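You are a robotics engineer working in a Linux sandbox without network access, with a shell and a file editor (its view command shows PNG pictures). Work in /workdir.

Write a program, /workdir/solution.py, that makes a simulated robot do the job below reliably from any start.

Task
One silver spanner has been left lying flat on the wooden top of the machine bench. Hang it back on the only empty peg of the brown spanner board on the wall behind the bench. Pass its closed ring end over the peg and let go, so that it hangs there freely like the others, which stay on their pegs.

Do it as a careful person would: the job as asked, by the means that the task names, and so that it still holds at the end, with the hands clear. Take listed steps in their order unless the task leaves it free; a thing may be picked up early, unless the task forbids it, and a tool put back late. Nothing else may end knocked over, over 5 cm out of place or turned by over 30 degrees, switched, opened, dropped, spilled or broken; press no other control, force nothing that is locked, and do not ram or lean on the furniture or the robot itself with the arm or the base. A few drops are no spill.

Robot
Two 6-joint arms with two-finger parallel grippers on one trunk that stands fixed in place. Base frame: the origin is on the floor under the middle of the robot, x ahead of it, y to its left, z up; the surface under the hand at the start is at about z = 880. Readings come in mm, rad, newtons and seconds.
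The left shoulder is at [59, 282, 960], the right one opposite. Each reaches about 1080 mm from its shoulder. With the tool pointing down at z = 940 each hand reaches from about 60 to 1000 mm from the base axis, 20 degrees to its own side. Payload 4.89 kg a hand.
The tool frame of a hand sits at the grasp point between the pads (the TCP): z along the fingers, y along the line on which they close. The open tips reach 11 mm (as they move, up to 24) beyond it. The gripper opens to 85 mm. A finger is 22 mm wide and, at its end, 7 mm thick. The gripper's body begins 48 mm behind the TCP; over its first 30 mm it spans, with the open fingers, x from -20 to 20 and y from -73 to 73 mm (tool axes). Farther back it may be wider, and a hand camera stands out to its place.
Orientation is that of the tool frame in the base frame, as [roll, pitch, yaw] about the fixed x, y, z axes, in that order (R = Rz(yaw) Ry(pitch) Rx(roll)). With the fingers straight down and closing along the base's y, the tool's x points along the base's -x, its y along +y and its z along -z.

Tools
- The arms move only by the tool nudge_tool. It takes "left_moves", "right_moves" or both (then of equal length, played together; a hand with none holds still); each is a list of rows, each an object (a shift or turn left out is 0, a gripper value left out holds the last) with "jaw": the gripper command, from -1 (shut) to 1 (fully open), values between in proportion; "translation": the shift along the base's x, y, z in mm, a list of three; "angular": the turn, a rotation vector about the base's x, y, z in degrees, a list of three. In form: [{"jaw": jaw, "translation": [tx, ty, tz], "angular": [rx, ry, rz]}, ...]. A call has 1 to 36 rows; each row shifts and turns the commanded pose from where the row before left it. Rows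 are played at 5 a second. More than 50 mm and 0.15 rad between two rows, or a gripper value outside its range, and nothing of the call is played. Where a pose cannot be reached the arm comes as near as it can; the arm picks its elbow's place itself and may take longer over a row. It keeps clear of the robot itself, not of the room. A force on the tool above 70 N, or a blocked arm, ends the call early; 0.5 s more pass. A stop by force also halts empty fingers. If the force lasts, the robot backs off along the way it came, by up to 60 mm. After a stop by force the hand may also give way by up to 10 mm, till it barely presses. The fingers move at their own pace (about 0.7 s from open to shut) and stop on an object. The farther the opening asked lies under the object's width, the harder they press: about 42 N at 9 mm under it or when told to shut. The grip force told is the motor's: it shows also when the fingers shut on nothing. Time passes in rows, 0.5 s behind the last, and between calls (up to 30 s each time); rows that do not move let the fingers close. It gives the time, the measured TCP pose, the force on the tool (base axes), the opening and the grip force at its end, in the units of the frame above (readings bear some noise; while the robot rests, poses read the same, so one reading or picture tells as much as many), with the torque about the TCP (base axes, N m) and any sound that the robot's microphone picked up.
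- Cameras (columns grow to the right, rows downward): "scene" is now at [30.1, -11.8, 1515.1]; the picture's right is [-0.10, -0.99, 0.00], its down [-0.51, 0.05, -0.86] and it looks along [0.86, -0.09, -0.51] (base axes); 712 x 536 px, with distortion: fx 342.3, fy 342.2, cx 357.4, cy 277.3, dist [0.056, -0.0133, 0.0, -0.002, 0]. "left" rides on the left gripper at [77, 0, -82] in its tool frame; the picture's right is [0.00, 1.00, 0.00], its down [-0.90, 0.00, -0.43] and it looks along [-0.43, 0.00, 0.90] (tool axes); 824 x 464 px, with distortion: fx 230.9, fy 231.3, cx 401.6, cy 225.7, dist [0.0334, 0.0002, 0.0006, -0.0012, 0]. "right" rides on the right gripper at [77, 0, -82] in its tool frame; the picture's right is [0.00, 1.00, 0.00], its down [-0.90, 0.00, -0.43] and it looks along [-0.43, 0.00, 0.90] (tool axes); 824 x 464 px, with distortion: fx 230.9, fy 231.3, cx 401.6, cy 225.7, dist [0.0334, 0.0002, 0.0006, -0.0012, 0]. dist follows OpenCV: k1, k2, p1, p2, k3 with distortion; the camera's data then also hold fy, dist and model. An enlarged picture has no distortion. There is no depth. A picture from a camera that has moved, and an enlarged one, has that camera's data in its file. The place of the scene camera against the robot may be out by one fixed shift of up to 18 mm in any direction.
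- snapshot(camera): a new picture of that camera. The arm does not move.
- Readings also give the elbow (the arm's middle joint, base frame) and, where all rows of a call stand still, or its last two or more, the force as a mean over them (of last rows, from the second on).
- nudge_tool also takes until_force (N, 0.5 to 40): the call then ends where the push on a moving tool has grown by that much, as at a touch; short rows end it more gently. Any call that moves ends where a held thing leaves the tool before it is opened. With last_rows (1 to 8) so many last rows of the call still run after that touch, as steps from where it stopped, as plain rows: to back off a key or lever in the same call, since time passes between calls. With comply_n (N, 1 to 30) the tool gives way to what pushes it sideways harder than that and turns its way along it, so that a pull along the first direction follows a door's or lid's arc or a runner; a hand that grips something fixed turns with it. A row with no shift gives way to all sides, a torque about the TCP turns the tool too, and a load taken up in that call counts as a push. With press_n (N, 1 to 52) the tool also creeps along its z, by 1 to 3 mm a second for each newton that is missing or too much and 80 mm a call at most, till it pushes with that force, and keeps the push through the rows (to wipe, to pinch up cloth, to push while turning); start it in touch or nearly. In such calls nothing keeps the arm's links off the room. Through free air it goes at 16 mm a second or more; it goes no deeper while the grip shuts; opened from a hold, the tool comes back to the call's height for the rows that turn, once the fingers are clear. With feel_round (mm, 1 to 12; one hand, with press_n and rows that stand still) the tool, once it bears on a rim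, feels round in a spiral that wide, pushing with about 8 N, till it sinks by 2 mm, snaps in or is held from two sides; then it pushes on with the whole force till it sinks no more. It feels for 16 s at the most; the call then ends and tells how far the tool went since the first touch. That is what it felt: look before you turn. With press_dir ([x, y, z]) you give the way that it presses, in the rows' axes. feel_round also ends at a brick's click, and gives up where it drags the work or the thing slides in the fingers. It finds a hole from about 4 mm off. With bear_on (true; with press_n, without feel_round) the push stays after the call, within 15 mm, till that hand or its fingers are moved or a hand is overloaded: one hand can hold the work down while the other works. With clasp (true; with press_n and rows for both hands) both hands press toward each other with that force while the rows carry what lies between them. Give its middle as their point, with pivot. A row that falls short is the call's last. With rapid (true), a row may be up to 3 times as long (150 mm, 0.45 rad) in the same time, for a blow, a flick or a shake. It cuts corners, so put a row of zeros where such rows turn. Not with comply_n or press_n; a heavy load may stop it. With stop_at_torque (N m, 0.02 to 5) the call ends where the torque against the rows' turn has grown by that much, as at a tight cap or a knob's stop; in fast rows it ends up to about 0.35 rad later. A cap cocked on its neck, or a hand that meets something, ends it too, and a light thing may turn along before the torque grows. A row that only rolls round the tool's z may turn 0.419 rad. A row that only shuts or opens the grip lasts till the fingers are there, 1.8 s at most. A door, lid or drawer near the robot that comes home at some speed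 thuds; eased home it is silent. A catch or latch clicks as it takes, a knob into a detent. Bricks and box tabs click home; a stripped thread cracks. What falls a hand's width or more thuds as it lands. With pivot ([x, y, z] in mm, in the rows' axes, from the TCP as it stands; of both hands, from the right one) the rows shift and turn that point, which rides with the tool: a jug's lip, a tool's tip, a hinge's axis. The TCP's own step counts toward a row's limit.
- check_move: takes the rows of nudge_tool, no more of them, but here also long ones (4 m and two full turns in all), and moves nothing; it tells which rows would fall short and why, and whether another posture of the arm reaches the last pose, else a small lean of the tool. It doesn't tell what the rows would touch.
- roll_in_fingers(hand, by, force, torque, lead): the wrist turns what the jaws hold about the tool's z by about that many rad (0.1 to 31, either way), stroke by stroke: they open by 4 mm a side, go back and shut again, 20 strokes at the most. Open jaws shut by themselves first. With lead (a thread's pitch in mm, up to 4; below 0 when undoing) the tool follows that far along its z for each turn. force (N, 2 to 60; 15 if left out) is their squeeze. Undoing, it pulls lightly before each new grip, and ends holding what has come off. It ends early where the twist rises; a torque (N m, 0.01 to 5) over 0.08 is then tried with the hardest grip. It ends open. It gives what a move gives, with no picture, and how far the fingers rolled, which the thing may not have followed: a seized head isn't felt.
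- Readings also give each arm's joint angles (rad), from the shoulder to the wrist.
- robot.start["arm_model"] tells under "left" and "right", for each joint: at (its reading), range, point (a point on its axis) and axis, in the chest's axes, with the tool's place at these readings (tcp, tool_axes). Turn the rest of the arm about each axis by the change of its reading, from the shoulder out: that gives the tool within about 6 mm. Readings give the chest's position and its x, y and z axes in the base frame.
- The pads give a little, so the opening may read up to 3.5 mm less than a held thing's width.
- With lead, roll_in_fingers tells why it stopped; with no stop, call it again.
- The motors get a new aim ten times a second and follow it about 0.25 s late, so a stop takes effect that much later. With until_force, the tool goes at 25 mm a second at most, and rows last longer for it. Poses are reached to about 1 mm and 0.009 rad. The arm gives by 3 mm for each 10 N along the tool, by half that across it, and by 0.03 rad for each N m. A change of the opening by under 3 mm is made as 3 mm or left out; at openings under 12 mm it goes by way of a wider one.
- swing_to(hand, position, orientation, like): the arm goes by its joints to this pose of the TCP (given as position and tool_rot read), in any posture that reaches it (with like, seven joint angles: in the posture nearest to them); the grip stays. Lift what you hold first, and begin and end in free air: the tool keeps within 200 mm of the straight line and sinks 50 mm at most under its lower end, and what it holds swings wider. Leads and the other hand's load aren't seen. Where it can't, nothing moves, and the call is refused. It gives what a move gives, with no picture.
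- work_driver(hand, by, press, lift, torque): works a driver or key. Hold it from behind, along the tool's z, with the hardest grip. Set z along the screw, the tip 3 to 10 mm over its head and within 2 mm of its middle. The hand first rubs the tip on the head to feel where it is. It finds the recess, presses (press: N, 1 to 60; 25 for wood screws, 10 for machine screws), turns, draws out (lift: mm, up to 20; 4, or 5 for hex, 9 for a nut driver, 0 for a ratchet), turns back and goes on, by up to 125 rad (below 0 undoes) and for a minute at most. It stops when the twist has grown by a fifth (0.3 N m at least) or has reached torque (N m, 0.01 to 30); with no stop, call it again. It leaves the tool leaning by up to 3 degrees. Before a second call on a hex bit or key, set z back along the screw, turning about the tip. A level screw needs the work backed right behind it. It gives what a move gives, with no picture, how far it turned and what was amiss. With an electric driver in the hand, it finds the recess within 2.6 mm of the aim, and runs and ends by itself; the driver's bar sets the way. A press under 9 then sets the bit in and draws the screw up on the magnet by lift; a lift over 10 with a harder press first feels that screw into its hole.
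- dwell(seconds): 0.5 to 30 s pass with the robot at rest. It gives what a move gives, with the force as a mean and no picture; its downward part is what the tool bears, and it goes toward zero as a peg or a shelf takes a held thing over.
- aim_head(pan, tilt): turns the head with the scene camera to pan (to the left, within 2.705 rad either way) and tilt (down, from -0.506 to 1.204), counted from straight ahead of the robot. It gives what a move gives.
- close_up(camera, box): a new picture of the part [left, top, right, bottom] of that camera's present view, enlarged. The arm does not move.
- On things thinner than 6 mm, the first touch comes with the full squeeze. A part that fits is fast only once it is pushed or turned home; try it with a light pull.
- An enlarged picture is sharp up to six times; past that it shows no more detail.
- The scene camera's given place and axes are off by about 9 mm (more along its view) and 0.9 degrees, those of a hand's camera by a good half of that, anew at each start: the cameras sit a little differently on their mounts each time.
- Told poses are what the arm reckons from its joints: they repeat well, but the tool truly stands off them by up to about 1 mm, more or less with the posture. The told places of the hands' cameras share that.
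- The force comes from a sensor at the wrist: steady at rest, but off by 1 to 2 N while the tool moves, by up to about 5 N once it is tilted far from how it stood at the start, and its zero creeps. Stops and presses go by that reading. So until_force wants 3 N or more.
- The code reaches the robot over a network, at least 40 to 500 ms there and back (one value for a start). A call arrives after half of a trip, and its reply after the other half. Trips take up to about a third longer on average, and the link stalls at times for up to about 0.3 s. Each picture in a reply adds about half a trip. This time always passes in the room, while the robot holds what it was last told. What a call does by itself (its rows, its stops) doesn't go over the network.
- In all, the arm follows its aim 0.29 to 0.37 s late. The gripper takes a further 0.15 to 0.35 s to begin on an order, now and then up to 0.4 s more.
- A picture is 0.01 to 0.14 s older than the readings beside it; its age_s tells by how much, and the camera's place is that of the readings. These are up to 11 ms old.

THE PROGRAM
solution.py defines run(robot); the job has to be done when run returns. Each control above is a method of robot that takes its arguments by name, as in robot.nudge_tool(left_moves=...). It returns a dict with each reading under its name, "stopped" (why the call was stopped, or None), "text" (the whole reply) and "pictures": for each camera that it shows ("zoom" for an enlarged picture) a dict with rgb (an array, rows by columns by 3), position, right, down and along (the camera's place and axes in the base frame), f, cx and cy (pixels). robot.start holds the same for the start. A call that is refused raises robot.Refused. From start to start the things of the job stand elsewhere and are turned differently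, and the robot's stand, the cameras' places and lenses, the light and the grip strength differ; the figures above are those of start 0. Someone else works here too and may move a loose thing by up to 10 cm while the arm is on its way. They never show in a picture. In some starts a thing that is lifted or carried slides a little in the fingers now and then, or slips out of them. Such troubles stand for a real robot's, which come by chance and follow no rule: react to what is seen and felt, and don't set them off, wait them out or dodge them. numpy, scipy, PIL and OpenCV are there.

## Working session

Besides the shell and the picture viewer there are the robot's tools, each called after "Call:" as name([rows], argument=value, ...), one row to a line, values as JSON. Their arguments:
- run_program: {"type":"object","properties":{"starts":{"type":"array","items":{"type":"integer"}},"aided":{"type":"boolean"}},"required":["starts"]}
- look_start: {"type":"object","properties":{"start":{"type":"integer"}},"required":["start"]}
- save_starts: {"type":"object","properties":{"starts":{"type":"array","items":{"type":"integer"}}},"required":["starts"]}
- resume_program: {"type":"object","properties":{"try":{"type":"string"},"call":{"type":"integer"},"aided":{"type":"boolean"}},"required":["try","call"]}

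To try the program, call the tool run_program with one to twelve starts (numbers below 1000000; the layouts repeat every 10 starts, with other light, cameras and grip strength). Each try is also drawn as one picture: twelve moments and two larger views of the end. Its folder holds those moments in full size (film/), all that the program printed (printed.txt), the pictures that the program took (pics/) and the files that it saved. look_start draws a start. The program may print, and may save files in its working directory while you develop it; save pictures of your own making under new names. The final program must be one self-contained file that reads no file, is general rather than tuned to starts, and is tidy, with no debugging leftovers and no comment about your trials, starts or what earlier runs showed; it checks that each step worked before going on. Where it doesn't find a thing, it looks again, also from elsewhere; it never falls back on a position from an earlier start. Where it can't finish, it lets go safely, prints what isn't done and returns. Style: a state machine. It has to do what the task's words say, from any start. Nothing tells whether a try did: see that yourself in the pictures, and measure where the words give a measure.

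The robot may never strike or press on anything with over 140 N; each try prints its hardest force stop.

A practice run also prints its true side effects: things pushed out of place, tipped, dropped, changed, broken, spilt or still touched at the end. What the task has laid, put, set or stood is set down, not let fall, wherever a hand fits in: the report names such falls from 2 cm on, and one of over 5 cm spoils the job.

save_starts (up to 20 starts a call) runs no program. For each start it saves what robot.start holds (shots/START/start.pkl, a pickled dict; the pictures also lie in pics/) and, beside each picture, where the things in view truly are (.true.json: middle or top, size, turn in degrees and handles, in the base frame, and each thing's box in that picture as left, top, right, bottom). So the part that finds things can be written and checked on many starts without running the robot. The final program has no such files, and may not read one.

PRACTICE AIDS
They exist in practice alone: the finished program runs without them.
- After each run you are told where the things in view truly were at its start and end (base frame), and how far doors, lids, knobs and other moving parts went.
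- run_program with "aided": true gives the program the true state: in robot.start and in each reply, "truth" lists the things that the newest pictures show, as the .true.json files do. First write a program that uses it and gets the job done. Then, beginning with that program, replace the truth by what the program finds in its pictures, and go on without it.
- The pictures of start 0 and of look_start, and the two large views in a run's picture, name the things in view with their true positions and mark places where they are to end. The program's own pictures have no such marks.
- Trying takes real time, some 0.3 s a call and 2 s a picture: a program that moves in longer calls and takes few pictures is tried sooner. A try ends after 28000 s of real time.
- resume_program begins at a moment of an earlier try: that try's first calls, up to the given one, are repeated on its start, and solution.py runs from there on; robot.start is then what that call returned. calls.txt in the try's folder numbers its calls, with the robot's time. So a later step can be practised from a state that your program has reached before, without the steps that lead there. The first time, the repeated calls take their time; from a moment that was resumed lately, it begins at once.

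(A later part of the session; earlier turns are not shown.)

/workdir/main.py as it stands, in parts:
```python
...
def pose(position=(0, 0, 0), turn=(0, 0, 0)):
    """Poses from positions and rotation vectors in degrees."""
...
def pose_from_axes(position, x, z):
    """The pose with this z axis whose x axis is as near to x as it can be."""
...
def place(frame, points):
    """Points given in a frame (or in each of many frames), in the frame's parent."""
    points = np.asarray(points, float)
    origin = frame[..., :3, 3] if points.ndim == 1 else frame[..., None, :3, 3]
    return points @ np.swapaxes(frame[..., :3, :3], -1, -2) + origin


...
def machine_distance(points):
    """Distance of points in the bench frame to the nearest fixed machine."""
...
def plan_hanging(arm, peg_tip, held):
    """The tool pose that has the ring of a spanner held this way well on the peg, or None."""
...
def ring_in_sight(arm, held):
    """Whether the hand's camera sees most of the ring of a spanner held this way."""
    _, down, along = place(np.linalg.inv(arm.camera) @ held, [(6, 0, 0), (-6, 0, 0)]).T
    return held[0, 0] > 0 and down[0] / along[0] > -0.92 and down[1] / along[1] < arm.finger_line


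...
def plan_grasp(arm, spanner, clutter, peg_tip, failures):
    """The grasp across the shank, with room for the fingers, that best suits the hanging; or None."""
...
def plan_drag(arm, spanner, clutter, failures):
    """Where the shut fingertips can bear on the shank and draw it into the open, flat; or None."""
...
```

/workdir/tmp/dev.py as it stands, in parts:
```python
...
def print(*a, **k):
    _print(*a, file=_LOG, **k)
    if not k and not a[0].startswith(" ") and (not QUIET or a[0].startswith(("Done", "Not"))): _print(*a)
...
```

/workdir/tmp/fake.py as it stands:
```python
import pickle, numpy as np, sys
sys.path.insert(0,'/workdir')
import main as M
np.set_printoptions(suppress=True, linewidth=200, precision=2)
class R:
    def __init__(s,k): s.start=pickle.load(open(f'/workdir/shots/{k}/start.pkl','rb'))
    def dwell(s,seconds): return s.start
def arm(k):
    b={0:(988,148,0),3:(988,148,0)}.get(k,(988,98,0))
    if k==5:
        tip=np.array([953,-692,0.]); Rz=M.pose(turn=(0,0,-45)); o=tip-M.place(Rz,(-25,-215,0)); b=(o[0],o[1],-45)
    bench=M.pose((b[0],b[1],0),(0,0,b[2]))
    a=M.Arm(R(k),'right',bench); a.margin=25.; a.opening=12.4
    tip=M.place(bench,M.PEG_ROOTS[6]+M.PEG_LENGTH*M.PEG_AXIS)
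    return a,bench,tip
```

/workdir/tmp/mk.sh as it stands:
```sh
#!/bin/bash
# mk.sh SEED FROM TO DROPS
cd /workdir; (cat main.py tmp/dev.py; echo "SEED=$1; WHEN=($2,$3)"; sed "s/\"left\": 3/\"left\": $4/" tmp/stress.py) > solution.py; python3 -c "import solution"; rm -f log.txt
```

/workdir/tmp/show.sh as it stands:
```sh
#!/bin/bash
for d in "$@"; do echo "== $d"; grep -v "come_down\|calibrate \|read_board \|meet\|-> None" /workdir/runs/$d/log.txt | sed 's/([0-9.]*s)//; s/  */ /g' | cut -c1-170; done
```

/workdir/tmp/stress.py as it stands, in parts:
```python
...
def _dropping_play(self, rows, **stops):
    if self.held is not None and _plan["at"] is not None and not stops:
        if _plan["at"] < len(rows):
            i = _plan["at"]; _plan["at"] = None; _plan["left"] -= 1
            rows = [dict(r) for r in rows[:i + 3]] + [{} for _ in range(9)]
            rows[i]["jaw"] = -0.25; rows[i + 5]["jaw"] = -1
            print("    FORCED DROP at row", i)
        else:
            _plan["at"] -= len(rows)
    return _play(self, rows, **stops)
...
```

```bash
cd /workdir; tmp/show.sh 022_start0 022_start5 022_start6 | grep -v " route \|at_rest\|measure_held"
```

```text
== 022_start0
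START_SEARCH detect_spanner 3 [428. -50. 880.] -> 0.52 [331.4 -10.6 883.3] x[-0.53 0.85 -0.01] roll 2 
 plan_grasp bench [988.9 148. ] [96. 0. 20.7] [0. 0. 0.] 24.4 
 inspect TRUE [[331.0, -11.0, 883.0], 33.0, 0, [879.0, 887.0]] 
 FORCED DROP at row 10
lift: the spanner has slipped in the fingers
RECOVER recover tool [ 421. -57. 1085.] w 0.0 last [ 425. -45. 1063.] 
START_SEARCH detect_spanner 3 [425. -45. 880.] -> 0.50 [419.4 -27.4 882.9] x[-0.98 0.21 0.01] roll 1 
 plan_grasp bench [989.6 148.3] [96. 0. 20.7] [0. 0. 0.] 24.4 
 inspect TRUE [[420.0, -26.0, 883.0], 78.0, 0, [879.0, 887.0]] 
 FORCED DROP at row 23
lift: the spanner has slipped in the fingers
RECOVER recover tool [ 602. -85. 1215.] w 0.0 last [ 620. -74. 1202.] 
START_SEARCH detect_spanner 3 [620. -74. 880.] -> 0.57 [ 803.5 -123.3 883.7] x[0.99 0.13 0. ] roll 2 
 plan_grasp bench [986.9 149.4] [-96. -0. 20.7] [ -0. -0. -180.] 24.4 
 inspect TRUE [[803.0, -122.0, 883.0], 98.0, 180, [879.0, 887.0]] 
 FORCED DROP at row 12
lay_down: the spanner has slipped in the fingers
RECOVER recover tool [ 788. -123. 1029.] w 0.0 last [ 788. -110. 1007.] 
START_SEARCH detect_spanner 3 [ 788. -110. 880.] -> 0.64 [ 789.6 -109.6 884.2] x[ 0.04 1. -0. ] roll -4 
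 plan_grasp bench [988.3 149.1] [96. 0. 20.7] [0. 0. 0.] 24.4 
 inspect TRUE [[789.0, -109.0, 883.0], 178.0, 180, [879.0, 887.0]] 
RELEASE VERIFY FINISH RECOVER Done: the spanner hangs on its peg.
== 022_start5
START_SEARCH detect_spanner 3 [ 585. -307. 880.] -> 0.48 [ 732.1 -378.6 884.1] x[-0.71 0.71 -0. ] roll 3 
 plan_grasp bench [1125.7 -554.6] [76. 0. 20.7] [0. 0. 0.] 24.4 
 inspect TRUE [[732.0, -378.0, 883.0], 45.0, 0, [879.0, 887.0]] 
 FORCED DROP at row 20
lift: the spanner has slipped in the fingers
RECOVER recover tool [ 840. -552. 1124.] w 0.0 last [ 846. -569. 1111.] 
START_SEARCH detect_spanner 3 [ 846. -569. 880.] -> 0.51 [ 879.3 -561.7 881.7] x[-0.43 0.9 -0.01] roll 0 
 plan_grasp bench [1123.8 -555.5] [96. 0. 20.7] [0. 0. 0.] 24.4 
 inspect TRUE [[879.0, -561.0, 883.0], -155.0, 180, [879.0, 887.0]] 
 FORCED DROP at row 10
lift: the spanner has slipped in the fingers
RECOVER recover tool [ 911. -573. 1095.] w 0.0 last [ 914. -565. 1073.] 
START_SEARCH detect_spanner 3 [ 914. -565. 880.] -> 0.47 [ 889.3 -574.6 882.9] x[-0.23 0.97 -0.01] roll -11 
 plan_grasp bench [1123.1 -555.3] [96. 0. 20.7] [0. 0. 0.] 24.4 
 inspect TRUE [[889.0, -573.0, 883.0], -167.0, 180, [879.0, 887.0]] 
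 FORCED DROP at row 24
lift: the rows must be a list of 1 to 36 entries
RECOVER recover tool [ 892. -587. 1023.] w 12.8 last [ 889. -575. 883.] 
RELEASE VERIFY FINISH RECOVER Done: the spanner hangs on its peg.
== 022_start6
START_SEARCH detect_spanner 3 [ 430. -100. 880.] -> 0.58 [368.3 -62.3 882.6] x[0.96 0.27 0.01] roll 3 
 plan_grasp bench [988.5 100.7] [96. 0. 20.7] [0. 0. 0.] 24.4 
 inspect TRUE [[366.0, -62.0, 883.0], -74.0, 0, [879.0, 887.0]] 
 FORCED DROP at row 17
lift: the spanner has slipped in the fingers
RECOVER recover tool [ 529. -120. 1199.] w 0.0 last [ 554. -121. 1198.] 
START_SEARCH detect_spanner 3 [ 554. -121. 880.] -> 0.73 [438.3 -53. 883.8] x[1. 0.05 0.01] roll 3 
 plan_grasp bench [988.6 100.3] [64. 0. 20.7] [0. 0. 0.] 24.4 
 inspect TRUE [[438.0, -52.0, 883.0], -87.0, 0, [879.0, 887.0]] 
 FORCED DROP at row 3
carry: the spanner has slipped in the fingers
RECOVER recover tool [ 853. -108. 1488.] w 0.0 last [ 873. -101. 1469.] 
 detect_spanner 3 [ 820. -120. 880.] -> 0.51 [760.8 24.5 880.9] x[-0.65 0.76 0.03] roll 1 
 plan_grasp bench [989.1 100.2] [96. 0. 20.7] [0. 0. 0.] 24.4 
 inspect TRUE [[762.0, 23.0, 883.0], -141.0, 180, [879.0, 887.0]] 
 FORCED DROP at row 13
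lift: the spanner has slipped in the fingers
RECOVER recover tool [ 822. -145. 1108.] w 0.0 last [ 829. -137. 1086.] 
START_SEARCH detect_spanner 3 [ 829. -137. 880.] -> 0.43 [ 817.9 -105.9 883.6] x[0.34 0.94 0.01] roll 1 
 plan_grasp bench [988.7 101. ] [96. 0. 20.7] [0. 0. 0.] 24.4 
 inspect TRUE [[818.0, -106.0, 883.0], 160.0, 180, [879.0, 887.0]] 
RELEASE VERIFY FINISH RECOVER Done: the spanner hangs on its peg.
```

```bash
cd /workdir && sed -i 's/i = _plan\["at"\]; /i = min(_plan["at"], 23); /' tmp/stress.py && tmp/mk.sh 3 25 75 3
```

```text
(no output)
```

Call:
run_program(starts=[1,3,8,9], aided=true)

```text
start 1: the program ran to its end; ended at 1039 s after 310 calls; force stops 0; side effects: wall spanner was dropped, not set down; picture: runs/023_start1/film.png
truly, at the start (base frame, mm): spanner middle [391.0, -50.0, 883.0], turned 90.0 degrees; seventh spanner peg top [963.0, -115.0, 1547.0], turned -90.0 degrees; ultrasonic bath lid middle [538.0, -400.0, 1078.0], turned to -0.0 degrees (shut 0.0, open 100.0); arbor press ram middle [490.0, 80.0, 1175.0], slid to 0.0 (shut 0.0, open 78.0); drill quill middle [510.0, 580.0, 1253.0], slid to -0.0 (shut 0.0, open 70.0); drill guard middle [445.0, 580.0, 1215.0], turned to 0.0 degrees (shut 0.0, open 110.0); arbor press lever middle [612.0, 12.0, 1342.0], turned to 0.0 degrees (shut 0.0, open 124.0); ultrasonic bath switch middle [424.0, -280.0, 919.0], turned to -25.0 degrees (shut -25.0, open 25.0); cream case bearing middle [447.0, -120.0, 958.0], slid to 0.0 (shut 0.0, open 10.0); drill feed lever middle [529.0, 495.0, 1475.0], turned to -0.0 degrees (shut 0.0, open 100.0); ultrasonic timer dial middle [429.0, -345.0, 920.0], turned to 0.0 degrees (shut 0.0, open 60.0); ultrasonic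 start button middle [432.0, -410.0, 935.0], slid to -0.0 (shut 0.0, open 5.0); drilled mounting plate middle [480.0, 380.0, 886.0], turned 78.0 degrees; crankcase half middle [447.0, -120.0, 917.0], turned 90.0 degrees; shop rag middle [728.0, 342.0, 881.0], its own corners [[827.0, 238.0, 881.0], [833.0, 436.0, 881.0], [634.0, 442.0, 881.0], [628.0, 245.0, 881.0]], 100% lying open; greasy bearing middle [350.0, -500.0, 885.0], turned 90.0 degrees
truly, at the end (base frame, mm): spanner middle [771.0, 91.0, 883.0], turned -172.0 degrees; seventh spanner peg top [963.0, -115.0, 1547.0], turned -90.0 degrees; ultrasonic bath lid middle [538.0, -400.0, 1078.0], turned to -0.0 degrees (shut 0.0, open 100.0); arbor press ram middle [490.0, 80.0, 1175.0], slid to 0.0 (shut 0.0, open 78.0); drill quill middle [510.0, 580.0, 1253.0], slid to -0.0 (shut 0.0, open 70.0); drill guard middle [445.0, 580.0, 1215.0], turned to 0.0 degrees (shut 0.0, open 110.0); arbor press lever middle [612.0, 12.0, 1342.0], turned to 0.0 degrees (shut 0.0, open 124.0); ultrasonic bath switch middle [424.0, -280.0, 919.0], turned to -25.0 degrees (shut -25.0, open 25.0); cream case bearing middle [447.0, -120.0, 958.0], slid to 0.0 (shut 0.0, open 10.0); drill feed lever middle [529.0, 495.0, 1475.0], turned to -0.0 degrees (shut 0.0, open 100.0); ultrasonic timer dial middle [429.0, -345.0, 920.0], turned to 0.0 degrees (shut 0.0, open 60.0); ultrasonic start button middle [432.0, -410.0, 935.0], slid to -0.0 (shut 0.0, open 5.0); drilled mounting plate middle [480.0, 380.0, 886.0], turned 78.0 degrees; crankcase half middle [447.0, -120.0, 917.0], turned 90.0 degrees; shop rag middle [728.0, 342.0, 881.0], its own corners [[827.0, 238.0, 881.0], [833.0, 436.0, 881.0], [634.0, 442.0, 881.0], [628.0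, 245.0, 881.0]], 100% lying open; greasy bearing middle [350.0, -500.0, 885.0], turned 90.0 degrees
truly, parts that move: ultrasonic bath lid turns from 0 (shut) to 100 (open) degrees: -0 at the start, -0 to -0 on the way, -0 at the end; arbor press ram slides from 0 (shut) to 78 (open) mm: 0 at the start, 0 to 0 on the way, 0 at the end; drill quill slides from 0 (shut) to 70 (open) mm: -0 at the start, -0 to -0 on the way, -0 at the end; drill guard turns from 0 (shut) to 110 (open) degrees: 0 at the start, 0 to 0 on the way, 0 at the end; arbor press lever turns from 0 (shut) to 124 (open) degrees: 0 at the start, 0 to 0 on the way, 0 at the end; ultrasonic bath switch turns from -25 (shut) to 25 (open) degrees: -25 at the start, -25 to -25 on the way, -25 at the end; cream case bearing slides from 0 (shut) to 10 (open) mm: 0 at the start, 0 to 0 on the way, 0 at the end; drill feed lever turns from 0 (shut) to 100 (open) degrees: -0 at the start, -0 to -0 on the way, -0 at the end
Not done: the spanner is not on its peg.

start 3: the program ran to its end; ended at 1534 s after 384 calls; force stops 0; side effects: wall spanner was dropped, not set down; picture: runs/023_start3/film.png
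truly, at the start (base frame, mm): spanner middle [373.0, 0.0, 883.0], turned 90.0 degrees; seventh spanner peg top [963.0, -65.0, 1547.0], turned -90.0 degrees; arbor press ram middle [490.0, 130.0, 1175.0], slid to 0.0 (shut 0.0, open 78.0); ultrasonic bath lid middle [538.0, -350.0, 1078.0], turned to -0.0 degrees (shut 0.0, open 100.0); arbor press lever middle [612.0, 62.0, 1342.0], turned to 0.0 degrees (shut 0.0, open 124.0); ultrasonic start button middle [432.0, -360.0, 935.0], slid to -0.0 (shut 0.0, open 5.0); ultrasonic timer dial middle [429.0, -295.0, 920.0], turned to 0.0 degrees (shut 0.0, open 60.0); ultrasonic bath switch middle [424.0, -230.0, 919.0], turned to -25.0 degrees (shut -25.0, open 25.0); drill quill middle [510.0, 630.0, 1253.0], slid to -0.0 (shut 0.0, open 70.0); drill guard middle [445.0, 630.0, 1215.0], turned to 0.0 degrees (shut 0.0, open 110.0); cream case bearing middle [429.0, -70.0, 958.0], slid to 0.0 (shut 0.0, open 10.0); drill feed lever middle [529.0, 545.0, 1475.0], turned to -0.0 degrees (shut 0.0, open 100.0); drilled mounting plate middle [480.0, 430.0, 886.0], turned 78.0 degrees; crankcase half middle [429.0, -70.0, 917.0], turned 90.0 degrees; greasy bearing middle [350.0, -450.0, 885.0], turned 90.0 degrees; shop rag middle [728.0, 392.0, 881.0], its own corners [[827.0, 288.0, 881.0], [833.0, 486.0, 881.0], [634.0, 492.0, 881.0], [628.0, 295.0, 881.0]], 100% lying open
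truly, at the end (base frame, mm): spanner middle [858.0, -5.0, 883.0], turned -164.0 degrees; seventh spanner peg top [963.0, -65.0, 1547.0], turned -90.0 degrees; arbor press ram middle [490.0, 130.0, 1175.0], slid to 0.0 (shut 0.0, open 78.0); ultrasonic bath lid middle [538.0, -350.0, 1078.0], turned to -0.0 degrees (shut 0.0, open 100.0); arbor press lever middle [612.0, 62.0, 1342.0], turned to 0.0 degrees (shut 0.0, open 124.0); ultrasonic start button middle [432.0, -360.0, 935.0], slid to -0.0 (shut 0.0, open 5.0); ultrasonic timer dial middle [429.0, -295.0, 920.0], turned to 0.0 degrees (shut 0.0, open 60.0); ultrasonic bath switch middle [424.0, -230.0, 919.0], turned to -25.0 degrees (shut -25.0, open 25.0); drill quill middle [510.0, 630.0, 1253.0], slid to -0.0 (shut 0.0, open 70.0); cream case bearing middle [429.0, -70.0, 958.0], slid to 0.0 (shut 0.0, open 10.0); drill guard middle [445.0, 630.0, 1215.0], turned to 0.0 degrees (shut 0.0, open 110.0); drill feed lever middle [529.0, 545.0, 1475.0], turned to -0.0 degrees (shut 0.0, open 100.0); drilled mounting plate middle [480.0, 430.0, 886.0], turned 78.0 degrees; crankcase half middle [429.0, -70.0, 917.0], turned 90.0 degrees; greasy bearing middle [350.0, -450.0, 885.0], turned 90.0 degrees; shop rag middle [728.0, 392.0, 881.0], its own corners [[827.0, 288.0, 881.0], [833.0, 486.0, 881.0], [634.0, 492.0, 881.0], [628.0, 295.0, 881.0]], 100% lying open
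truly, parts that move: arbor press ram slides from 0 (shut) to 78 (open) mm: 0 at the start, 0 to 0 on the way, 0 at the end; ultrasonic bath lid turns from 0 (shut) to 100 (open) degrees: -0 at the start, -0 to -0 on the way, -0 at the end; arbor press lever turns from 0 (shut) to 124 (open) degrees: 0 at the start, 0 to 0 on the way, 0 at the end; ultrasonic start button slides from 0 (shut) to 5 (open) mm: -0 at the start, -0 to -0 on the way, -0 at the end; ultrasonic timer dial turns from 0 (shut) to 60 (open) degrees: 0 at the start, 0 to 0 on the way, 0 at the end; ultrasonic bath switch turns from -25 (shut) to 25 (open) degrees: -25 at the start, -25 to -25 on the way, -25 at the end; drill quill slides from 0 (shut) to 70 (open) mm: -0 at the start, -0 to -0 on the way, -0 at the end; drill guard turns from 0 (shut) to 110 (open) degrees: 0 at the start, 0 to 0 on the way, 0 at the end
Not done: the spanner is not on its peg.

start 8: the program ran to its end; ended at 1065 s after 289 calls; force stops 0; side effects: wall spanner was dropped, not set down; picture: runs/023_start8/film.png
truly, at the start (base frame, mm): spanner middle [493.0, -50.0, 883.0], turned 90.0 degrees; seventh spanner peg top [963.0, -115.0, 1547.0], turned -90.0 degrees; ultrasonic bath lid middle [538.0, -400.0, 1078.0], turned to -0.0 degrees (shut 0.0, open 100.0); arbor press ram middle [490.0, 80.0, 1175.0], slid to 0.0 (shut 0.0, open 78.0); drill quill middle [510.0, 580.0, 1253.0], slid to -0.0 (shut 0.0, open 70.0); drill guard middle [445.0, 580.0, 1215.0], turned to 0.0 degrees (shut 0.0, open 110.0); arbor press lever middle [612.0, 12.0, 1342.0], turned to 0.0 degrees (shut 0.0, open 124.0); cream case bearing middle [549.0, -120.0, 958.0], slid to 0.0 (shut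 0.0, open 10.0); ultrasonic bath switch middle [424.0, -280.0, 919.0], turned to -25.0 degrees (shut -25.0, open 25.0); drill feed lever middle [529.0, 495.0, 1475.0], turned to -0.0 degrees (shut 0.0, open 100.0); ultrasonic timer dial middle [429.0, -345.0, 920.0], turned to -0.0 degrees (shut 0.0, open 60.0); ultrasonic start button middle [432.0, -410.0, 935.0], slid to -0.0 (shut 0.0, open 5.0); drilled mounting plate middle [480.0, 380.0, 886.0], turned 78.0 degrees; crankcase half middle [549.0, -120.0, 917.0], turned 90.0 degrees; shop rag middle [728.0, 342.0, 881.0], its own corners [[827.0, 238.0, 881.0], [833.0, 436.0, 881.0], [634.0, 442.0, 881.0], [628.0, 245.0, 881.0]], 100% lying open; greasy bearing middle [350.0, -500.0, 885.0], turned 90.0 degrees
truly, at the end (base frame, mm): spanner middle [925.0, 111.0, 883.0], turned -5.0 degrees; seventh spanner peg top [963.0, -115.0, 1547.0], turned -90.0 degrees; ultrasonic bath lid middle [538.0, -400.0, 1078.0], turned to -0.0 degrees (shut 0.0, open 100.0); arbor press ram middle [490.0, 80.0, 1175.0], slid to 0.0 (shut 0.0, open 78.0); drill quill middle [510.0, 580.0, 1253.0], slid to -0.0 (shut 0.0, open 70.0); drill guard middle [445.0, 580.0, 1215.0], turned to 0.0 degrees (shut 0.0, open 110.0); arbor press lever middle [612.0, 12.0, 1342.0], turned to 0.0 degrees (shut 0.0, open 124.0); cream case bearing middle [549.0, -120.0, 958.0], slid to 0.0 (shut 0.0, open 10.0); ultrasonic bath switch middle [424.0, -280.0, 919.0], turned to -25.0 degrees (shut -25.0, open 25.0); drill feed lever middle [529.0, 495.0, 1475.0], turned to -0.0 degrees (shut 0.0, open 100.0); ultrasonic timer dial middle [429.0, -345.0, 920.0], turned to -0.0 degrees (shut 0.0, open 60.0); ultrasonic start button middle [432.0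, -410.0, 935.0], slid to -0.0 (shut 0.0, open 5.0); drilled mounting plate middle [480.0, 380.0, 886.0], turned 78.0 degrees; crankcase half middle [549.0, -120.0, 917.0], turned 90.0 degrees; shop rag middle [728.0, 342.0, 881.0], its own corners [[827.0, 238.0, 881.0], [833.0, 436.0, 881.0], [634.0, 442.0, 881.0], [628.0, 245.0, 881.0]], 100% lying open; greasy bearing middle [350.0, -500.0, 885.0], turned 90.0 degrees
truly, parts that move: ultrasonic bath lid turns from 0 (shut) to 100 (open) degrees: -0 at the start, -0 to -0 on the way, -0 at the end; arbor press ram slides from 0 (shut) to 78 (open) mm: 0 at the start, 0 to 0 on the way, 0 at the end; drill quill slides from 0 (shut) to 70 (open) mm: -0 at the start, -0 to -0 on the way, -0 at the end; drill guard turns from 0 (shut) to 110 (open) degrees: 0 at the start, 0 to 0 on the way, 0 at the end; arbor press lever turns from 0 (shut) to 124 (open) degrees: 0 at the start, 0 to 0 on the way, 0 at the end; cream case bearing slides from 0 (shut) to 10 (open) mm: 0 at the start, 0 to 0 on the way, 0 at the end; ultrasonic bath switch turns from -25 (shut) to 25 (open) degrees: -25 at the start, -25 to -25 on the way, -25 at the end; drill feed lever turns from 0 (shut) to 100 (open) degrees: -0 at the start, -0 to -0 on the way, -0 at the end
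Not done: the spanner is not on its peg.

start 9: the program ran to its end; ended at 489 s after 148 calls; force stops 0; side effects: none; picture: runs/023_start9/film.png
truly, at the start (base frame, mm): spanner middle [397.0, -63.0, 883.0], turned 76.0 degrees; seventh spanner peg top [963.0, -115.0, 1547.0], turned -90.0 degrees; ultrasonic bath lid middle [538.0, -400.0, 1078.0], turned to -0.0 degrees (shut 0.0, open 100.0); arbor press ram middle [490.0, 80.0, 1175.0], slid to 0.0 (shut 0.0, open 78.0); drill quill middle [510.0, 580.0, 1253.0], slid to -0.0 (shut 0.0, open 70.0); drill guard middle [445.0, 580.0, 1215.0], turned to 0.0 degrees (shut 0.0, open 110.0); arbor press lever middle [612.0, 12.0, 1342.0], turned to 0.0 degrees (shut 0.0, open 124.0); ultrasonic bath switch middle [424.0, -280.0, 919.0], turned to -25.0 degrees (shut -25.0, open 25.0); ultrasonic timer dial middle [429.0, -345.0, 920.0], turned to -0.0 degrees (shut 0.0, open 60.0); cream case bearing middle [598.0, -120.0, 958.0], slid to 0.0 (shut 0.0, open 10.0); ultrasonic start button middle [432.0, -410.0, 935.0], slid to -0.0 (shut 0.0, open 5.0); drilled mounting plate middle [480.0, 380.0, 886.0], turned 78.0 degrees; crankcase half middle [598.0, -120.0, 917.0], turned 90.0 degrees; shop rag middle [728.0, 342.0, 881.0], its own corners [[827.0, 238.0, 881.0], [833.0, 436.0, 881.0], [634.0, 442.0, 881.0], [628.0, 245.0, 881.0]], 100% lying open; greasy bearing middle [350.0, -500.0, 885.0], turned 90.0 degrees
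truly, at the end (base frame, mm): spanner middle [960.0, -115.0, 1455.0], turned 95.0 degrees; seventh spanner peg top [963.0, -115.0, 1547.0], turned -90.0 degrees; ultrasonic bath lid middle [538.0, -400.0, 1078.0], turned to -0.0 degrees (shut 0.0, open 100.0); arbor press ram middle [490.0, 80.0, 1175.0], slid to 0.0 (shut 0.0, open 78.0); drill quill middle [510.0, 580.0, 1253.0], slid to -0.0 (shut 0.0, open 70.0); drill guard middle [445.0, 580.0, 1215.0], turned to 0.0 degrees (shut 0.0, open 110.0); arbor press lever middle [612.0, 12.0, 1342.0], turned to 0.0 degrees (shut 0.0, open 124.0); ultrasonic bath switch middle [424.0, -280.0, 919.0], turned to -25.0 degrees (shut -25.0, open 25.0); ultrasonic timer dial middle [429.0, -345.0, 920.0], turned to -0.0 degrees (shut 0.0, open 60.0); cream case bearing middle [598.0, -120.0, 958.0], slid to 0.0 (shut 0.0, open 10.0); ultrasonic start button middle [432.0, -410.0, 935.0], slid to -0.0 (shut 0.0, open 5.0); drilled mounting plate middle [480.0, 380.0, 886.0], turned 78.0 degrees; crankcase half middle [598.0, -120.0, 917.0], turned 90.0 degrees; shop rag middle [728.0, 342.0, 881.0], its own corners [[827.0, 238.0, 881.0], [833.0, 436.0, 881.0], [634.0, 442.0, 881.0], [628.0, 245.0, 881.0]], 100% lying open; greasy bearing middle [350.0, -500.0, 885.0], turned 90.0 degrees
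truly, parts that move: ultrasonic bath lid turns from 0 (shut) to 100 (open) degrees: -0 at the start, -0 to -0 on the way, -0 at the end; arbor press ram slides from 0 (shut) to 78 (open) mm: 0 at the start, 0 to 0 on the way, 0 at the end; drill quill slides from 0 (shut) to 70 (open) mm: -0 at the start, -0 to -0 on the way, -0 at the end; drill guard turns from 0 (shut) to 110 (open) degrees: 0 at the start, 0 to 0 on the way, 0 at the end; arbor press lever turns from 0 (shut) to 124 (open) degrees: 0 at the start, 0 to 0 on the way, 0 at the end; ultrasonic bath switch turns from -25 (shut) to 25 (open) degrees: -25 at the start, -25 to -25 on the way, -25 at the end; ultrasonic timer dial turns from 0 (shut) to 60 (open) degrees: -0 at the start, -0 to -0 on the way, -0 at the end; cream case bearing slides from 0 (shut) to 10 (open) mm: 0 at the start, 0 to 0 on the way, 0 at the end
Done: the spanner hangs on its peg.
```

```bash
cd /workdir; for r in 023_start1 023_start3 023_start8 023_start9; do tmp/show.sh $r | grep -v " route \|measure_held" | awk '{k=$1 $2 $3; c[k]++; if (c[k]<=4) print}' | head -40; done
```

```text
== 023_start1
START_SEARCH detect_spanner 3 [ 429. -102. 880.] -> 0.51 [391.1 -51.2 882.8] x[-1. 0. 0.01] roll -1 
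INSPECT at_rest 5 [390.5 -50.4 883.7] x[-1. 0. 0.] roll -2 [0.62 0.61 0.4 0.48 0.62] 
 plan_grasp bench [988.3 100.9] [76. 0. 20.7] [0. 0. 0.] 24.4 
 inspect TRUE [[391.0, -50.0, 883.0], 90.0, 0, [879.0, 887.0]] 
 FORCED DROP at row 14
lift: the spanner has slipped in the fingers
RECOVER recover tool [ 575. -118. 1226.] w 0.0 last [ 594. -125. 1219.] 
START_SEARCH detect_spanner 3 [ 594. -125. 880.] -> 0.52 [ 733.5 -163.4 884.5] x[ 0.92 -0.38 -0. ] roll 2 
INSPECT at_rest 5 [ 735. -162.6 884.6] x[ 0.93 -0.38 -0. ] roll -4 [0.69 0.64 0.5 0.49 0.67] 
 plan_grasp bench [987.6 101.4] [96. 0. 20.7] [0. 0. 0.] 24.4 
 inspect TRUE [[734.0, -162.0, 883.0], -112.0, 0, [879.0, 887.0]] 
AIM FORCED DROP at row 2
aim: the spanner has slipped in the fingers
RECOVER recover tool [ 862. -77. 1463.] w 0.0 last [ 883. -77. 1476.] 
START_SEARCH detect_spanner 3 [869. -77. 880.] -> 0.47 [769.8 90.4 886. ] x[-0.13 0.99 0. ] roll 2 
INSPECT inspect: the camera cannot get round the spanner
RECOVER recover tool [ 798. 52. 1086.] w 85.1 last [ 883. -77. 1476.] 
 detect_spanner 3 [ 820. -120. 880.] -> 0.37 [772.6 90.2 883.2] x[-0.16 0.99 0.01] roll -2 
INSPECT inspect: the camera cannot get round the spanner
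RECOVER recover tool [ 796. -75. 1066.] w 85.1 last [ 883. -77. 1476.] 
 detect_spanner 3 [ 620. -131. 880.] -> 0.12 [ 287.8 -163.8 885.5] x[0.01 1. 0.02] roll -61 
 detect_spanner 2 [819. 200. 880.] -> 0.40 [773.2 92.6 882.8] x[-0.14 0.99 -0.06] roll -22 
INSPECT inspect: the camera cannot get round the spanner
 detect_spanner 3 [ 429. -102. 880.] -> 0.06 [ 290. -247.2 933.1] x[0.12 0.98 0.16] roll -37 
 detect_spanner 3 [ 540. -401. 1086.] -> 0.24 [ 351.4 -340.9 1091.9] x[ 0.03 -1. 0.08] roll -73 
 detect_spanner 3 [428. 268. 880.] -> 0.11 [621.2 351.8 884.3] x[-0.18 -0.97 0.16] roll -31 
INSPECT inspect: a closer look shows no spanner there
INSPECT inspect: a closer look shows no spanner there
INSPECT inspect: a closer look shows no spanner there
INSPECT inspect: a closer look shows no spanner there
search: the spanner is not to be seen
INSPECT inspect: the camera cannot get round the spanner
 detect_spanner 2 [819. 200. 880.] -> 0.29 [770.4 91.8 883.1] x[-0.13 0.99 0.05] roll 1 
 detect_spanner 3 [428. 268. 880.] -> 0.08 [618.5 291. 883.6] x[-0.14 0.98 0.12] roll -28 
search: the spanner is not to be seen
FINISH RECOVER recover tool [ 796. -74. 1064.] w 85.1 last [ 883. -77. 1476.] 
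Not done: the spanner is not on its peg.
== 023_start3
START_SEARCH detect_spanner 3 [429. -51. 880.] -> 0.60 [372.5 -1.8 882.2] x[-1. 0. 0.01] roll 0 
INSPECT at_rest 5 [372.5 -1.7 882.9] x[-1. 0. 0.01] roll -0 [0.67 0.66 0.55 0.59 0.69] 
 plan_grasp bench [988.1 147.2] [72. 0. 20.7] [0. 0. 0.] 24.4 
 inspect TRUE [[373.0, 0.0, 883.0], 90.0, 0, [879.0, 887.0]] 
lift: the spanner has slipped in the fingers
RECOVER recover tool [ 361. -1. 1025.] w 0.0 last [371. -1. 955.] 
START_SEARCH detect_spanner 3 [371. -1. 880.] -> 0.49 [371.6 -3.4 882.2] x[-1. -0.01 0.01] roll 0 
INSPECT at_rest 5 [371.8 -2.7 882.9] x[-1. -0.01 0.01] roll 1 [0.67 0.66 0.51 0.56 0.69] 
 plan_grasp bench [988.7 147. ] [72. 0. 20.7] [0. 0. 0.] 24.4 
 inspect TRUE [[372.0, -1.0, 883.0], 91.0, 0, [879.0, 887.0]] 
 FORCED DROP at row 6
carry: the spanner has slipped in the fingers
RECOVER recover tool [ 755. -57. 1366.] w 0.0 last [ 775. -61. 1356.] 
START_SEARCH detect_spanner 3 [775. -61. 880.] -> 0.47 [ 731.7 -180.5 882.1] x[-0.21 -0.98 0.01] roll -3 
INSPECT at_rest 5 [ 732.1 -179.3 882.7] x[-0.21 -0.98 0.02] roll -5 [ 0.54 0.6 -0.41 0.45 0.51] 
 plan_grasp bench [987.5 147.4] [96. 0. 20.7] [0. 0. 0.] 24.4 
 inspect TRUE [[733.0, -178.0, 883.0], -12.0, 180, [879.0, 887.0]] 
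lift: the spanner has slipped in the fingers
RECOVER recover tool [ 734. -167. 1022.] w 0.0 last [ 731. -179. 972.] 
START_SEARCH detect_spanner 3 [ 731. -179. 880.] -> 0.41 [ 733.7 -181.2 881. ] x[-0.25 -0.97 0.03] roll 1 
INSPECT at_rest 5 [ 734.2 -180.4 882.2] x[-0.25 -0.97 0.02] roll -4 [ 0.54 0.6 -0.39 0.44 0.54] 
 plan_grasp bench [987.1 147.2] [96. 0. 20.7] [0. 0. 0.] 24.4 
 inspect TRUE [[735.0, -178.0, 883.0], -14.0, 180, [879.0, 887.0]] 
 FORCED DROP at row 6
lay_down: the spanner has slipped in the fingers
RECOVER recover tool [ 858. -70. 1303.] w 0.0 last [ 856. -25. 1256.] 
INSPECT at_rest 4 [841.3 28.1 882.1] x[-0.54 0.84 0.01] roll -4 [ 0.66 0.59 -0.38 0.6 0.68] 
 plan_grasp bench [987.6 148.3] None 
 plan_drag [840. 28. 911.] z[ 0.3 -0.16 -0.94] x[0.46 0.89 0. ] [-39. -23. 0.] 
 inspect TRUE [[842.0, 29.0, 883.0], -147.0, 180, [879.0, 887.0]] 
DRAG START_SEARCH detect_spanner 3 [841. 28. 880.] -> 0.56 [803.5 5. 881. ] x[-0.54 0.84 0.01] roll -1 
INSPECT at_rest 4 [803.4 5.4 881.6] x[-0.54 0.84 0.02] roll 1 [ 0.68 0.58 -0.39 0.56 0.68] 
 plan_grasp bench [989.6 149.3] [94.3 0. 6. ] [ 0. 10. 0.] 24.4 
 inspect TRUE [[804.0, 6.0, 883.0], -147.0, 180, [879.0, 887.0]] 
lift: the spanner has slipped in the fingers
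 plan_grasp bench [987.2 148.7] None 
 plan_drag [880. -9. 911.] z[ 0.24 0.24 -0.94] x[ 0.7 -0.72 0. ] [-45. 0. 0.] 
 inspect TRUE [[881.0, -6.0, 883.0], -166.0, 180, [879.0, 887.0]] 
DRAG START_SEARCH detect_spanner 3 [870. -7. 880.] -> 0.60 [857.7 -6.1 881.4] x[-0.27 0.96 0.01] roll 4 
== 023_start8
START_SEARCH detect_spanner 3 [ 428. -101. 880.] -> 0.38 [492.6 -50.7 884.8] x[-1. -0. -0.02] roll -6 
INSPECT at_rest 5 [492.3 -50.4 884.2] x[-1. 0. -0.] roll -1 [0.73 0.65 0.51 0.51 0.77] 
 plan_grasp bench [988.2 101.9] [76. 0.8 20.7] [0. 0. 0.] 22.9 
 inspect TRUE [[493.0, -50.0, 883.0], 90.0, 0, [879.0, 887.0]] 
 FORCED DROP at row 9
lift: the spanner has slipped in the fingers
RECOVER recover tool [ 590. -112. 1228.] w 0.0 last [ 609. -121. 1220.] 
START_SEARCH detect_spanner 3 [ 609. -121. 880.] -> 0.51 [708.2 -62.7 884. ] x[ 0.53 0.85 -0.02] roll 0 
INSPECT at_rest 5 [708.2 -62.8 884. ] x[0.52 0.85 0. ] roll -4 [ 0.53 0.63 -0.25 0.59 0.52] 
 plan_grasp bench [987.1 101.4] [96. 0. 20.7] [0. 0. 0.] 24.4 
 inspect TRUE [[707.0, -64.0, 883.0], 149.0, 180, [879.0, 887.0]] 
 FORCED DROP at row 3
carry: the spanner has slipped in the fingers
RECOVER recover tool [ 859. -131. 1464.] w 0.0 last [ 881. -128. 1476.] 
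START_SEARCH detect_spanner 3 [ 868. -129. 880.] -> 0.51 [924.7 110.8 882.6] x[0.09 1. 0.01] roll 1 
INSPECT at_rest 3 [925. 111.3 884.4] x[0.08 1. 0. ] roll -2 [0.66 0.64 0.43 0.51 0.65] 
 plan_grasp bench [987.6 100.9] None 
 plan_drag None 
inspect: there is no room for the fingers at the spanner
RECOVER recover tool [ 871. 47. 1044.] w 84.8 last [925. 111. 883.] 
START_SEARCH detect_spanner 2 [868. 111. 880.] -> 0.54 [924.7 111. 885.6] x[ 0.09 1. -0. ] roll 4 
INSPECT at_rest 3 [925.1 111.3 884.4] x[ 0.09 1. -0. ] roll 0 [0.66 0.64 0.4 0.5 0.67] 
 plan_grasp bench [987.6 100.9] None 
 plan_drag None 
inspect: there is no room for the fingers at the spanner
RECOVER recover tool [ 871. 45. 1047.] w 84.8 last [925. 111. 886.] 
START_SEARCH detect_spanner 2 [868. 111. 880.] -> 0.56 [924.5 110.6 886. ] x[ 0.1 1. -0. ] roll 5 
INSPECT at_rest 3 [924.7 111.1 884.6] x[0.08 1. 0. ] roll -2 [0.66 0.63 0.44 0.47 0.66] 
 plan_grasp bench [987.6 100.9] None 
 plan_drag None 
inspect: there is no room for the fingers at the spanner
START_SEARCH detect_spanner 2 [868. 110. 880.] -> 0.55 [925.1 111.3 884. ] x[0.09 1. 0.01] roll 4 
INSPECT at_rest 3 [925.1 111.4 884.2] x[0.09 1. 0. ] roll -3 [0.65 0.64 0.46 0.49 0.65] 
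 plan_grasp bench [987.6 100.9] None 
 plan_drag None 
inspect: there is no room for the fingers at the spanner
START_SEARCH detect_spanner 2 [868. 111. 880.] -> 0.47 [924.2 111. 886.5] x[ 0.1 0.99 -0.02] roll 4 
FINISH RECOVER recover tool [ 871. 45. 1047.] w 84.8 last [924. 111. 886.] 
Not done: the spanner is not on its peg.
== 023_start9
START_SEARCH detect_spanner 3 [430. -99. 880.] -> 0.53 [396.4 -63.8 883.2] x[-0.97 0.25 0.02] roll -0 
INSPECT at_rest 5 [396.1 -62.8 882.9] x[-0.97 0.25 0.02] roll 1 [0.57 0.6 0.24 0.53 0.56] 
 plan_grasp bench [988. 98.] [76. 0. 20.7] [0. 0. 0.] 24.4 
 inspect TRUE [[397.0, -63.0, 883.0], 76.0, 0, [879.0, 887.0]] 
 FORCED DROP at row 15
lift: the spanner has slipped in the fingers
RECOVER recover tool [ 569. -119. 1225.] w 0.0 last [ 589. -126. 1218.] 
START_SEARCH detect_spanner 3 [ 589. -126. 880.] -> 0.43 [ 683. -136.9 883.3] x[-0.06 -1. 0.01] roll 3 
INSPECT at_rest 5 [ 684.4 -136.9 882.5] x[-0.06 -1. 0.01] roll -1 [ 0.7 0.58 -0.35 0.46 0.69] 
 plan_grasp bench [989.1 97.8] [44. 0. 20.7] [0. 0. 0.] 24.4 
 inspect TRUE [[684.0, -135.0, 883.0], -3.0, 180, [879.0, 887.0]] 
lift: the spanner has slipped in the fingers
RECOVER recover tool [ 683. -176. 1026.] w 0.0 last [ 686. -137. 945.] 
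START_SEARCH detect_spanner 3 [ 686. -137. 880.] -> 0.48 [ 686.2 -138.5 884. ] x[-0.08 -1. 0.01] roll 2 
INSPECT at_rest 5 [ 688. -138.6 882.3] x[-0.09 -1. 0.01] roll 1 [ 0.66 0.58 -0.33 0.44 0.66] 
 plan_grasp bench [988.9 97.7] [48. 0. 20.7] [0. 0. 0.] 24.4 
 inspect TRUE [[687.0, -137.0, 883.0], -5.0, 180, [879.0, 887.0]] 
REACH_DOWN reach_down: the spanner is no longer where it was seen
RECOVER recover tool [ 684. -172. 1029.] w 24.7 last [ 686. -139. 884.] 
START_SEARCH detect_spanner 3 [ 686. -139. 880.] -> 0.42 [ 709.5 -212.7 883.8] x[-0.09 -1. 0.01] roll -1 
INSPECT at_rest 5 [ 710. -212.2 884.2] x[-0.09 -1. 0. ] roll 1 [ 0.49 0.6 -0.36 0.43 0.49] 
 plan_grasp bench [988.6 98. ] [92. 0. 20.7] [0. 0. 0.] 24.4 
 inspect TRUE [[710.0, -211.0, 883.0], -5.0, 180, [879.0, 887.0]] 
RELEASE VERIFY FINISH RECOVER Done: the spanner hangs on its peg.
```

```bash
cd /workdir && tmp/show.sh 023_start3 | grep -v "measure_held\|at_rest" | sed -n '28,62p' | cut -c1-150; cat > tmp/t_map.py <<'E'
import sys; sys.path.insert(0,'/workdir/tmp')
from fake import *
from multiprocessing import Pool
import time
class Free:
    def distance(s,p): return np.full(p.shape[:-1],np.inf)
def one(arg):
    k,x,y,yaw=arg
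    a,bench,tip=arm(k); a.opening=85.
    h=np.radians(yaw)
    sp=bench@M.pose_from_axes((x,y,883.5),(np.cos(h),np.sin(h),0),-M.UP)@M.pose(-M.SPANNER_MIDDLE)
    ax=M.place(np.linalg.inv(bench)@sp,np.linspace((10,0,0),(-177,0,0),20))
    if M.machine_distance(ax).min()<8: return ' '
    g=M.plan_grasp(a,sp,Free(),tip,[])
    if g is not None:
        return 'G' if M.ring_in_sight(a,g.held) and M.plan_hanging(a,tip,g.held) is not None else 'g'
    return '.' if M.plan_drag(a,sp,Free(),[]) is None else 'd'
if __name__=='__main__':
    k=int(sys.argv[1]); xs=(-40,-80,-150,-230); ys=(150,70,10,-50,-130,-250,-400,-520)
    args=[(k,x,y,yaw) for x in xs for y in ys for yaw in (0,90,180,270)]
    t=time.time()
    with Pool(2) as p: r=p.map(one,args,chunksize=1)
    r=np.array(r).reshape(len(xs),len(ys),4)
    print('     ',' '.join('%4d'%y for y in ys))
    for x,row in zip(xs,r): print('%5d'%x,' '.join(''.join(c) for c in row))
    print(time.time()-t)
E
OMP_NUM_THREADS=1 OPENBLAS_NUM_THREADS=1 timeout 560 python3 tmp/t_map.py 1
```

```text
 FORCED DROP at row 6
lay_down: the spanner has slipped in the fingers
RECOVER recover tool [ 858. -70. 1303.] w 0.0 last [ 856. -25. 1256.] 
START_SEARCH detect_spanner 3 [856. -25. 880.] -> 0.56 [840.9 27.8 880.9] x[-0.54 0.84 0.01] roll 1 
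 plan_grasp bench [987.6 148.3] None 
 plan_drag [840. 28. 911.] z[ 0.3 -0.16 -0.94] x[0.46 0.89 0. ] [-39. -23. 0.] 
 inspect TRUE [[842.0, 29.0, 883.0], -147.0, 180, [879.0, 887.0]] 
DRAG START_SEARCH detect_spanner 3 [841. 28. 880.] -> 0.56 [803.5 5. 881. ] x[-0.54 0.84 0.01] roll -1 
 plan_grasp bench [989.6 149.3] [94.3 0. 6. ] [ 0. 10. 0.] 24.4 
 inspect TRUE [[804.0, 6.0, 883.0], -147.0, 180, [879.0, 887.0]] 
REACH_DOWN TAKE LIFT route [ 812. -136. 1208.] z-0.33 [ 639. -112. 1225.] z-0.00 
lift: the spanner has slipped in the fingers
RECOVER recover tool [ 870. -32. 1086.] w 0.0 last [ 880. -23. 1066.] 
START_SEARCH detect_spanner 3 [870. -23. 880.] -> 0.59 [880.6 -7.1 881.1] x[-0.24 0.97 -0. ] roll 1 
 plan_grasp bench [987.2 148.7] None 
 plan_drag [880. -9. 911.] z[ 0.24 0.24 -0.94] x[ 0.7 -0.72 0. ] [-45. 0. 0.] 
 inspect TRUE [[881.0, -6.0, 883.0], -166.0, 180, [879.0, 887.0]] 
DRAG START_SEARCH detect_spanner 3 [870. -7. 880.] -> 0.60 [857.7 -6.1 881.4] x[-0.27 0.96 0.01] roll 4 
 plan_grasp bench [987.5 148.5] None 
 plan_drag None 
inspect: there is no room for the fingers at the spanner
RECOVER recover tool [ 836. -66. 1030.] w 84.8 last [858. -6. 881.] 
START_SEARCH detect_spanner 3 [858. -6. 880.] -> 0.58 [858.1 -6.6 881.6] x[-0.27 0.96 0. ] roll 2 
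 plan_grasp bench [987.5 148.7] None 
 plan_drag None 
inspect: there is no room for the fingers at the spanner
RECOVER recover tool [ 835. -66. 1030.] w 84.8 last [858. -7. 882.] 
START_SEARCH detect_spanner 3 [858. -7. 880.] -> 0.63 [858.2 -6.6 881.3] x[-0.26 0.96 0. ] roll -1 
 plan_grasp bench [987.6 148.5] None 
 plan_drag None 
inspect: there is no room for the fingers at the spanner
RECOVER recover tool [ 836. -66. 1029.] w 84.8 last [858. -7. 881.] 
START_SEARCH detect_spanner 3 [858. -7. 880.] -> 0.61 [858.2 -6.5 881.1] x[-0.27 0.96 0.01] roll -2 
 plan_grasp bench [987.8 148.5] None 
 plan_drag None 
       150   70   10  -50 -130 -250 -400 -520
  -40  . .  . .  . .  . .  . .  . .  d d  . .
  -80  . .  . .  . .  . d  d d  g g  G G  G G
 -150 .... .... dGdg GGGG GGGG GGGG gGGG GGGG
 -230 ....  g g  G g  G G  G G GGGG gGGG GGGG
237.0105917453766
```

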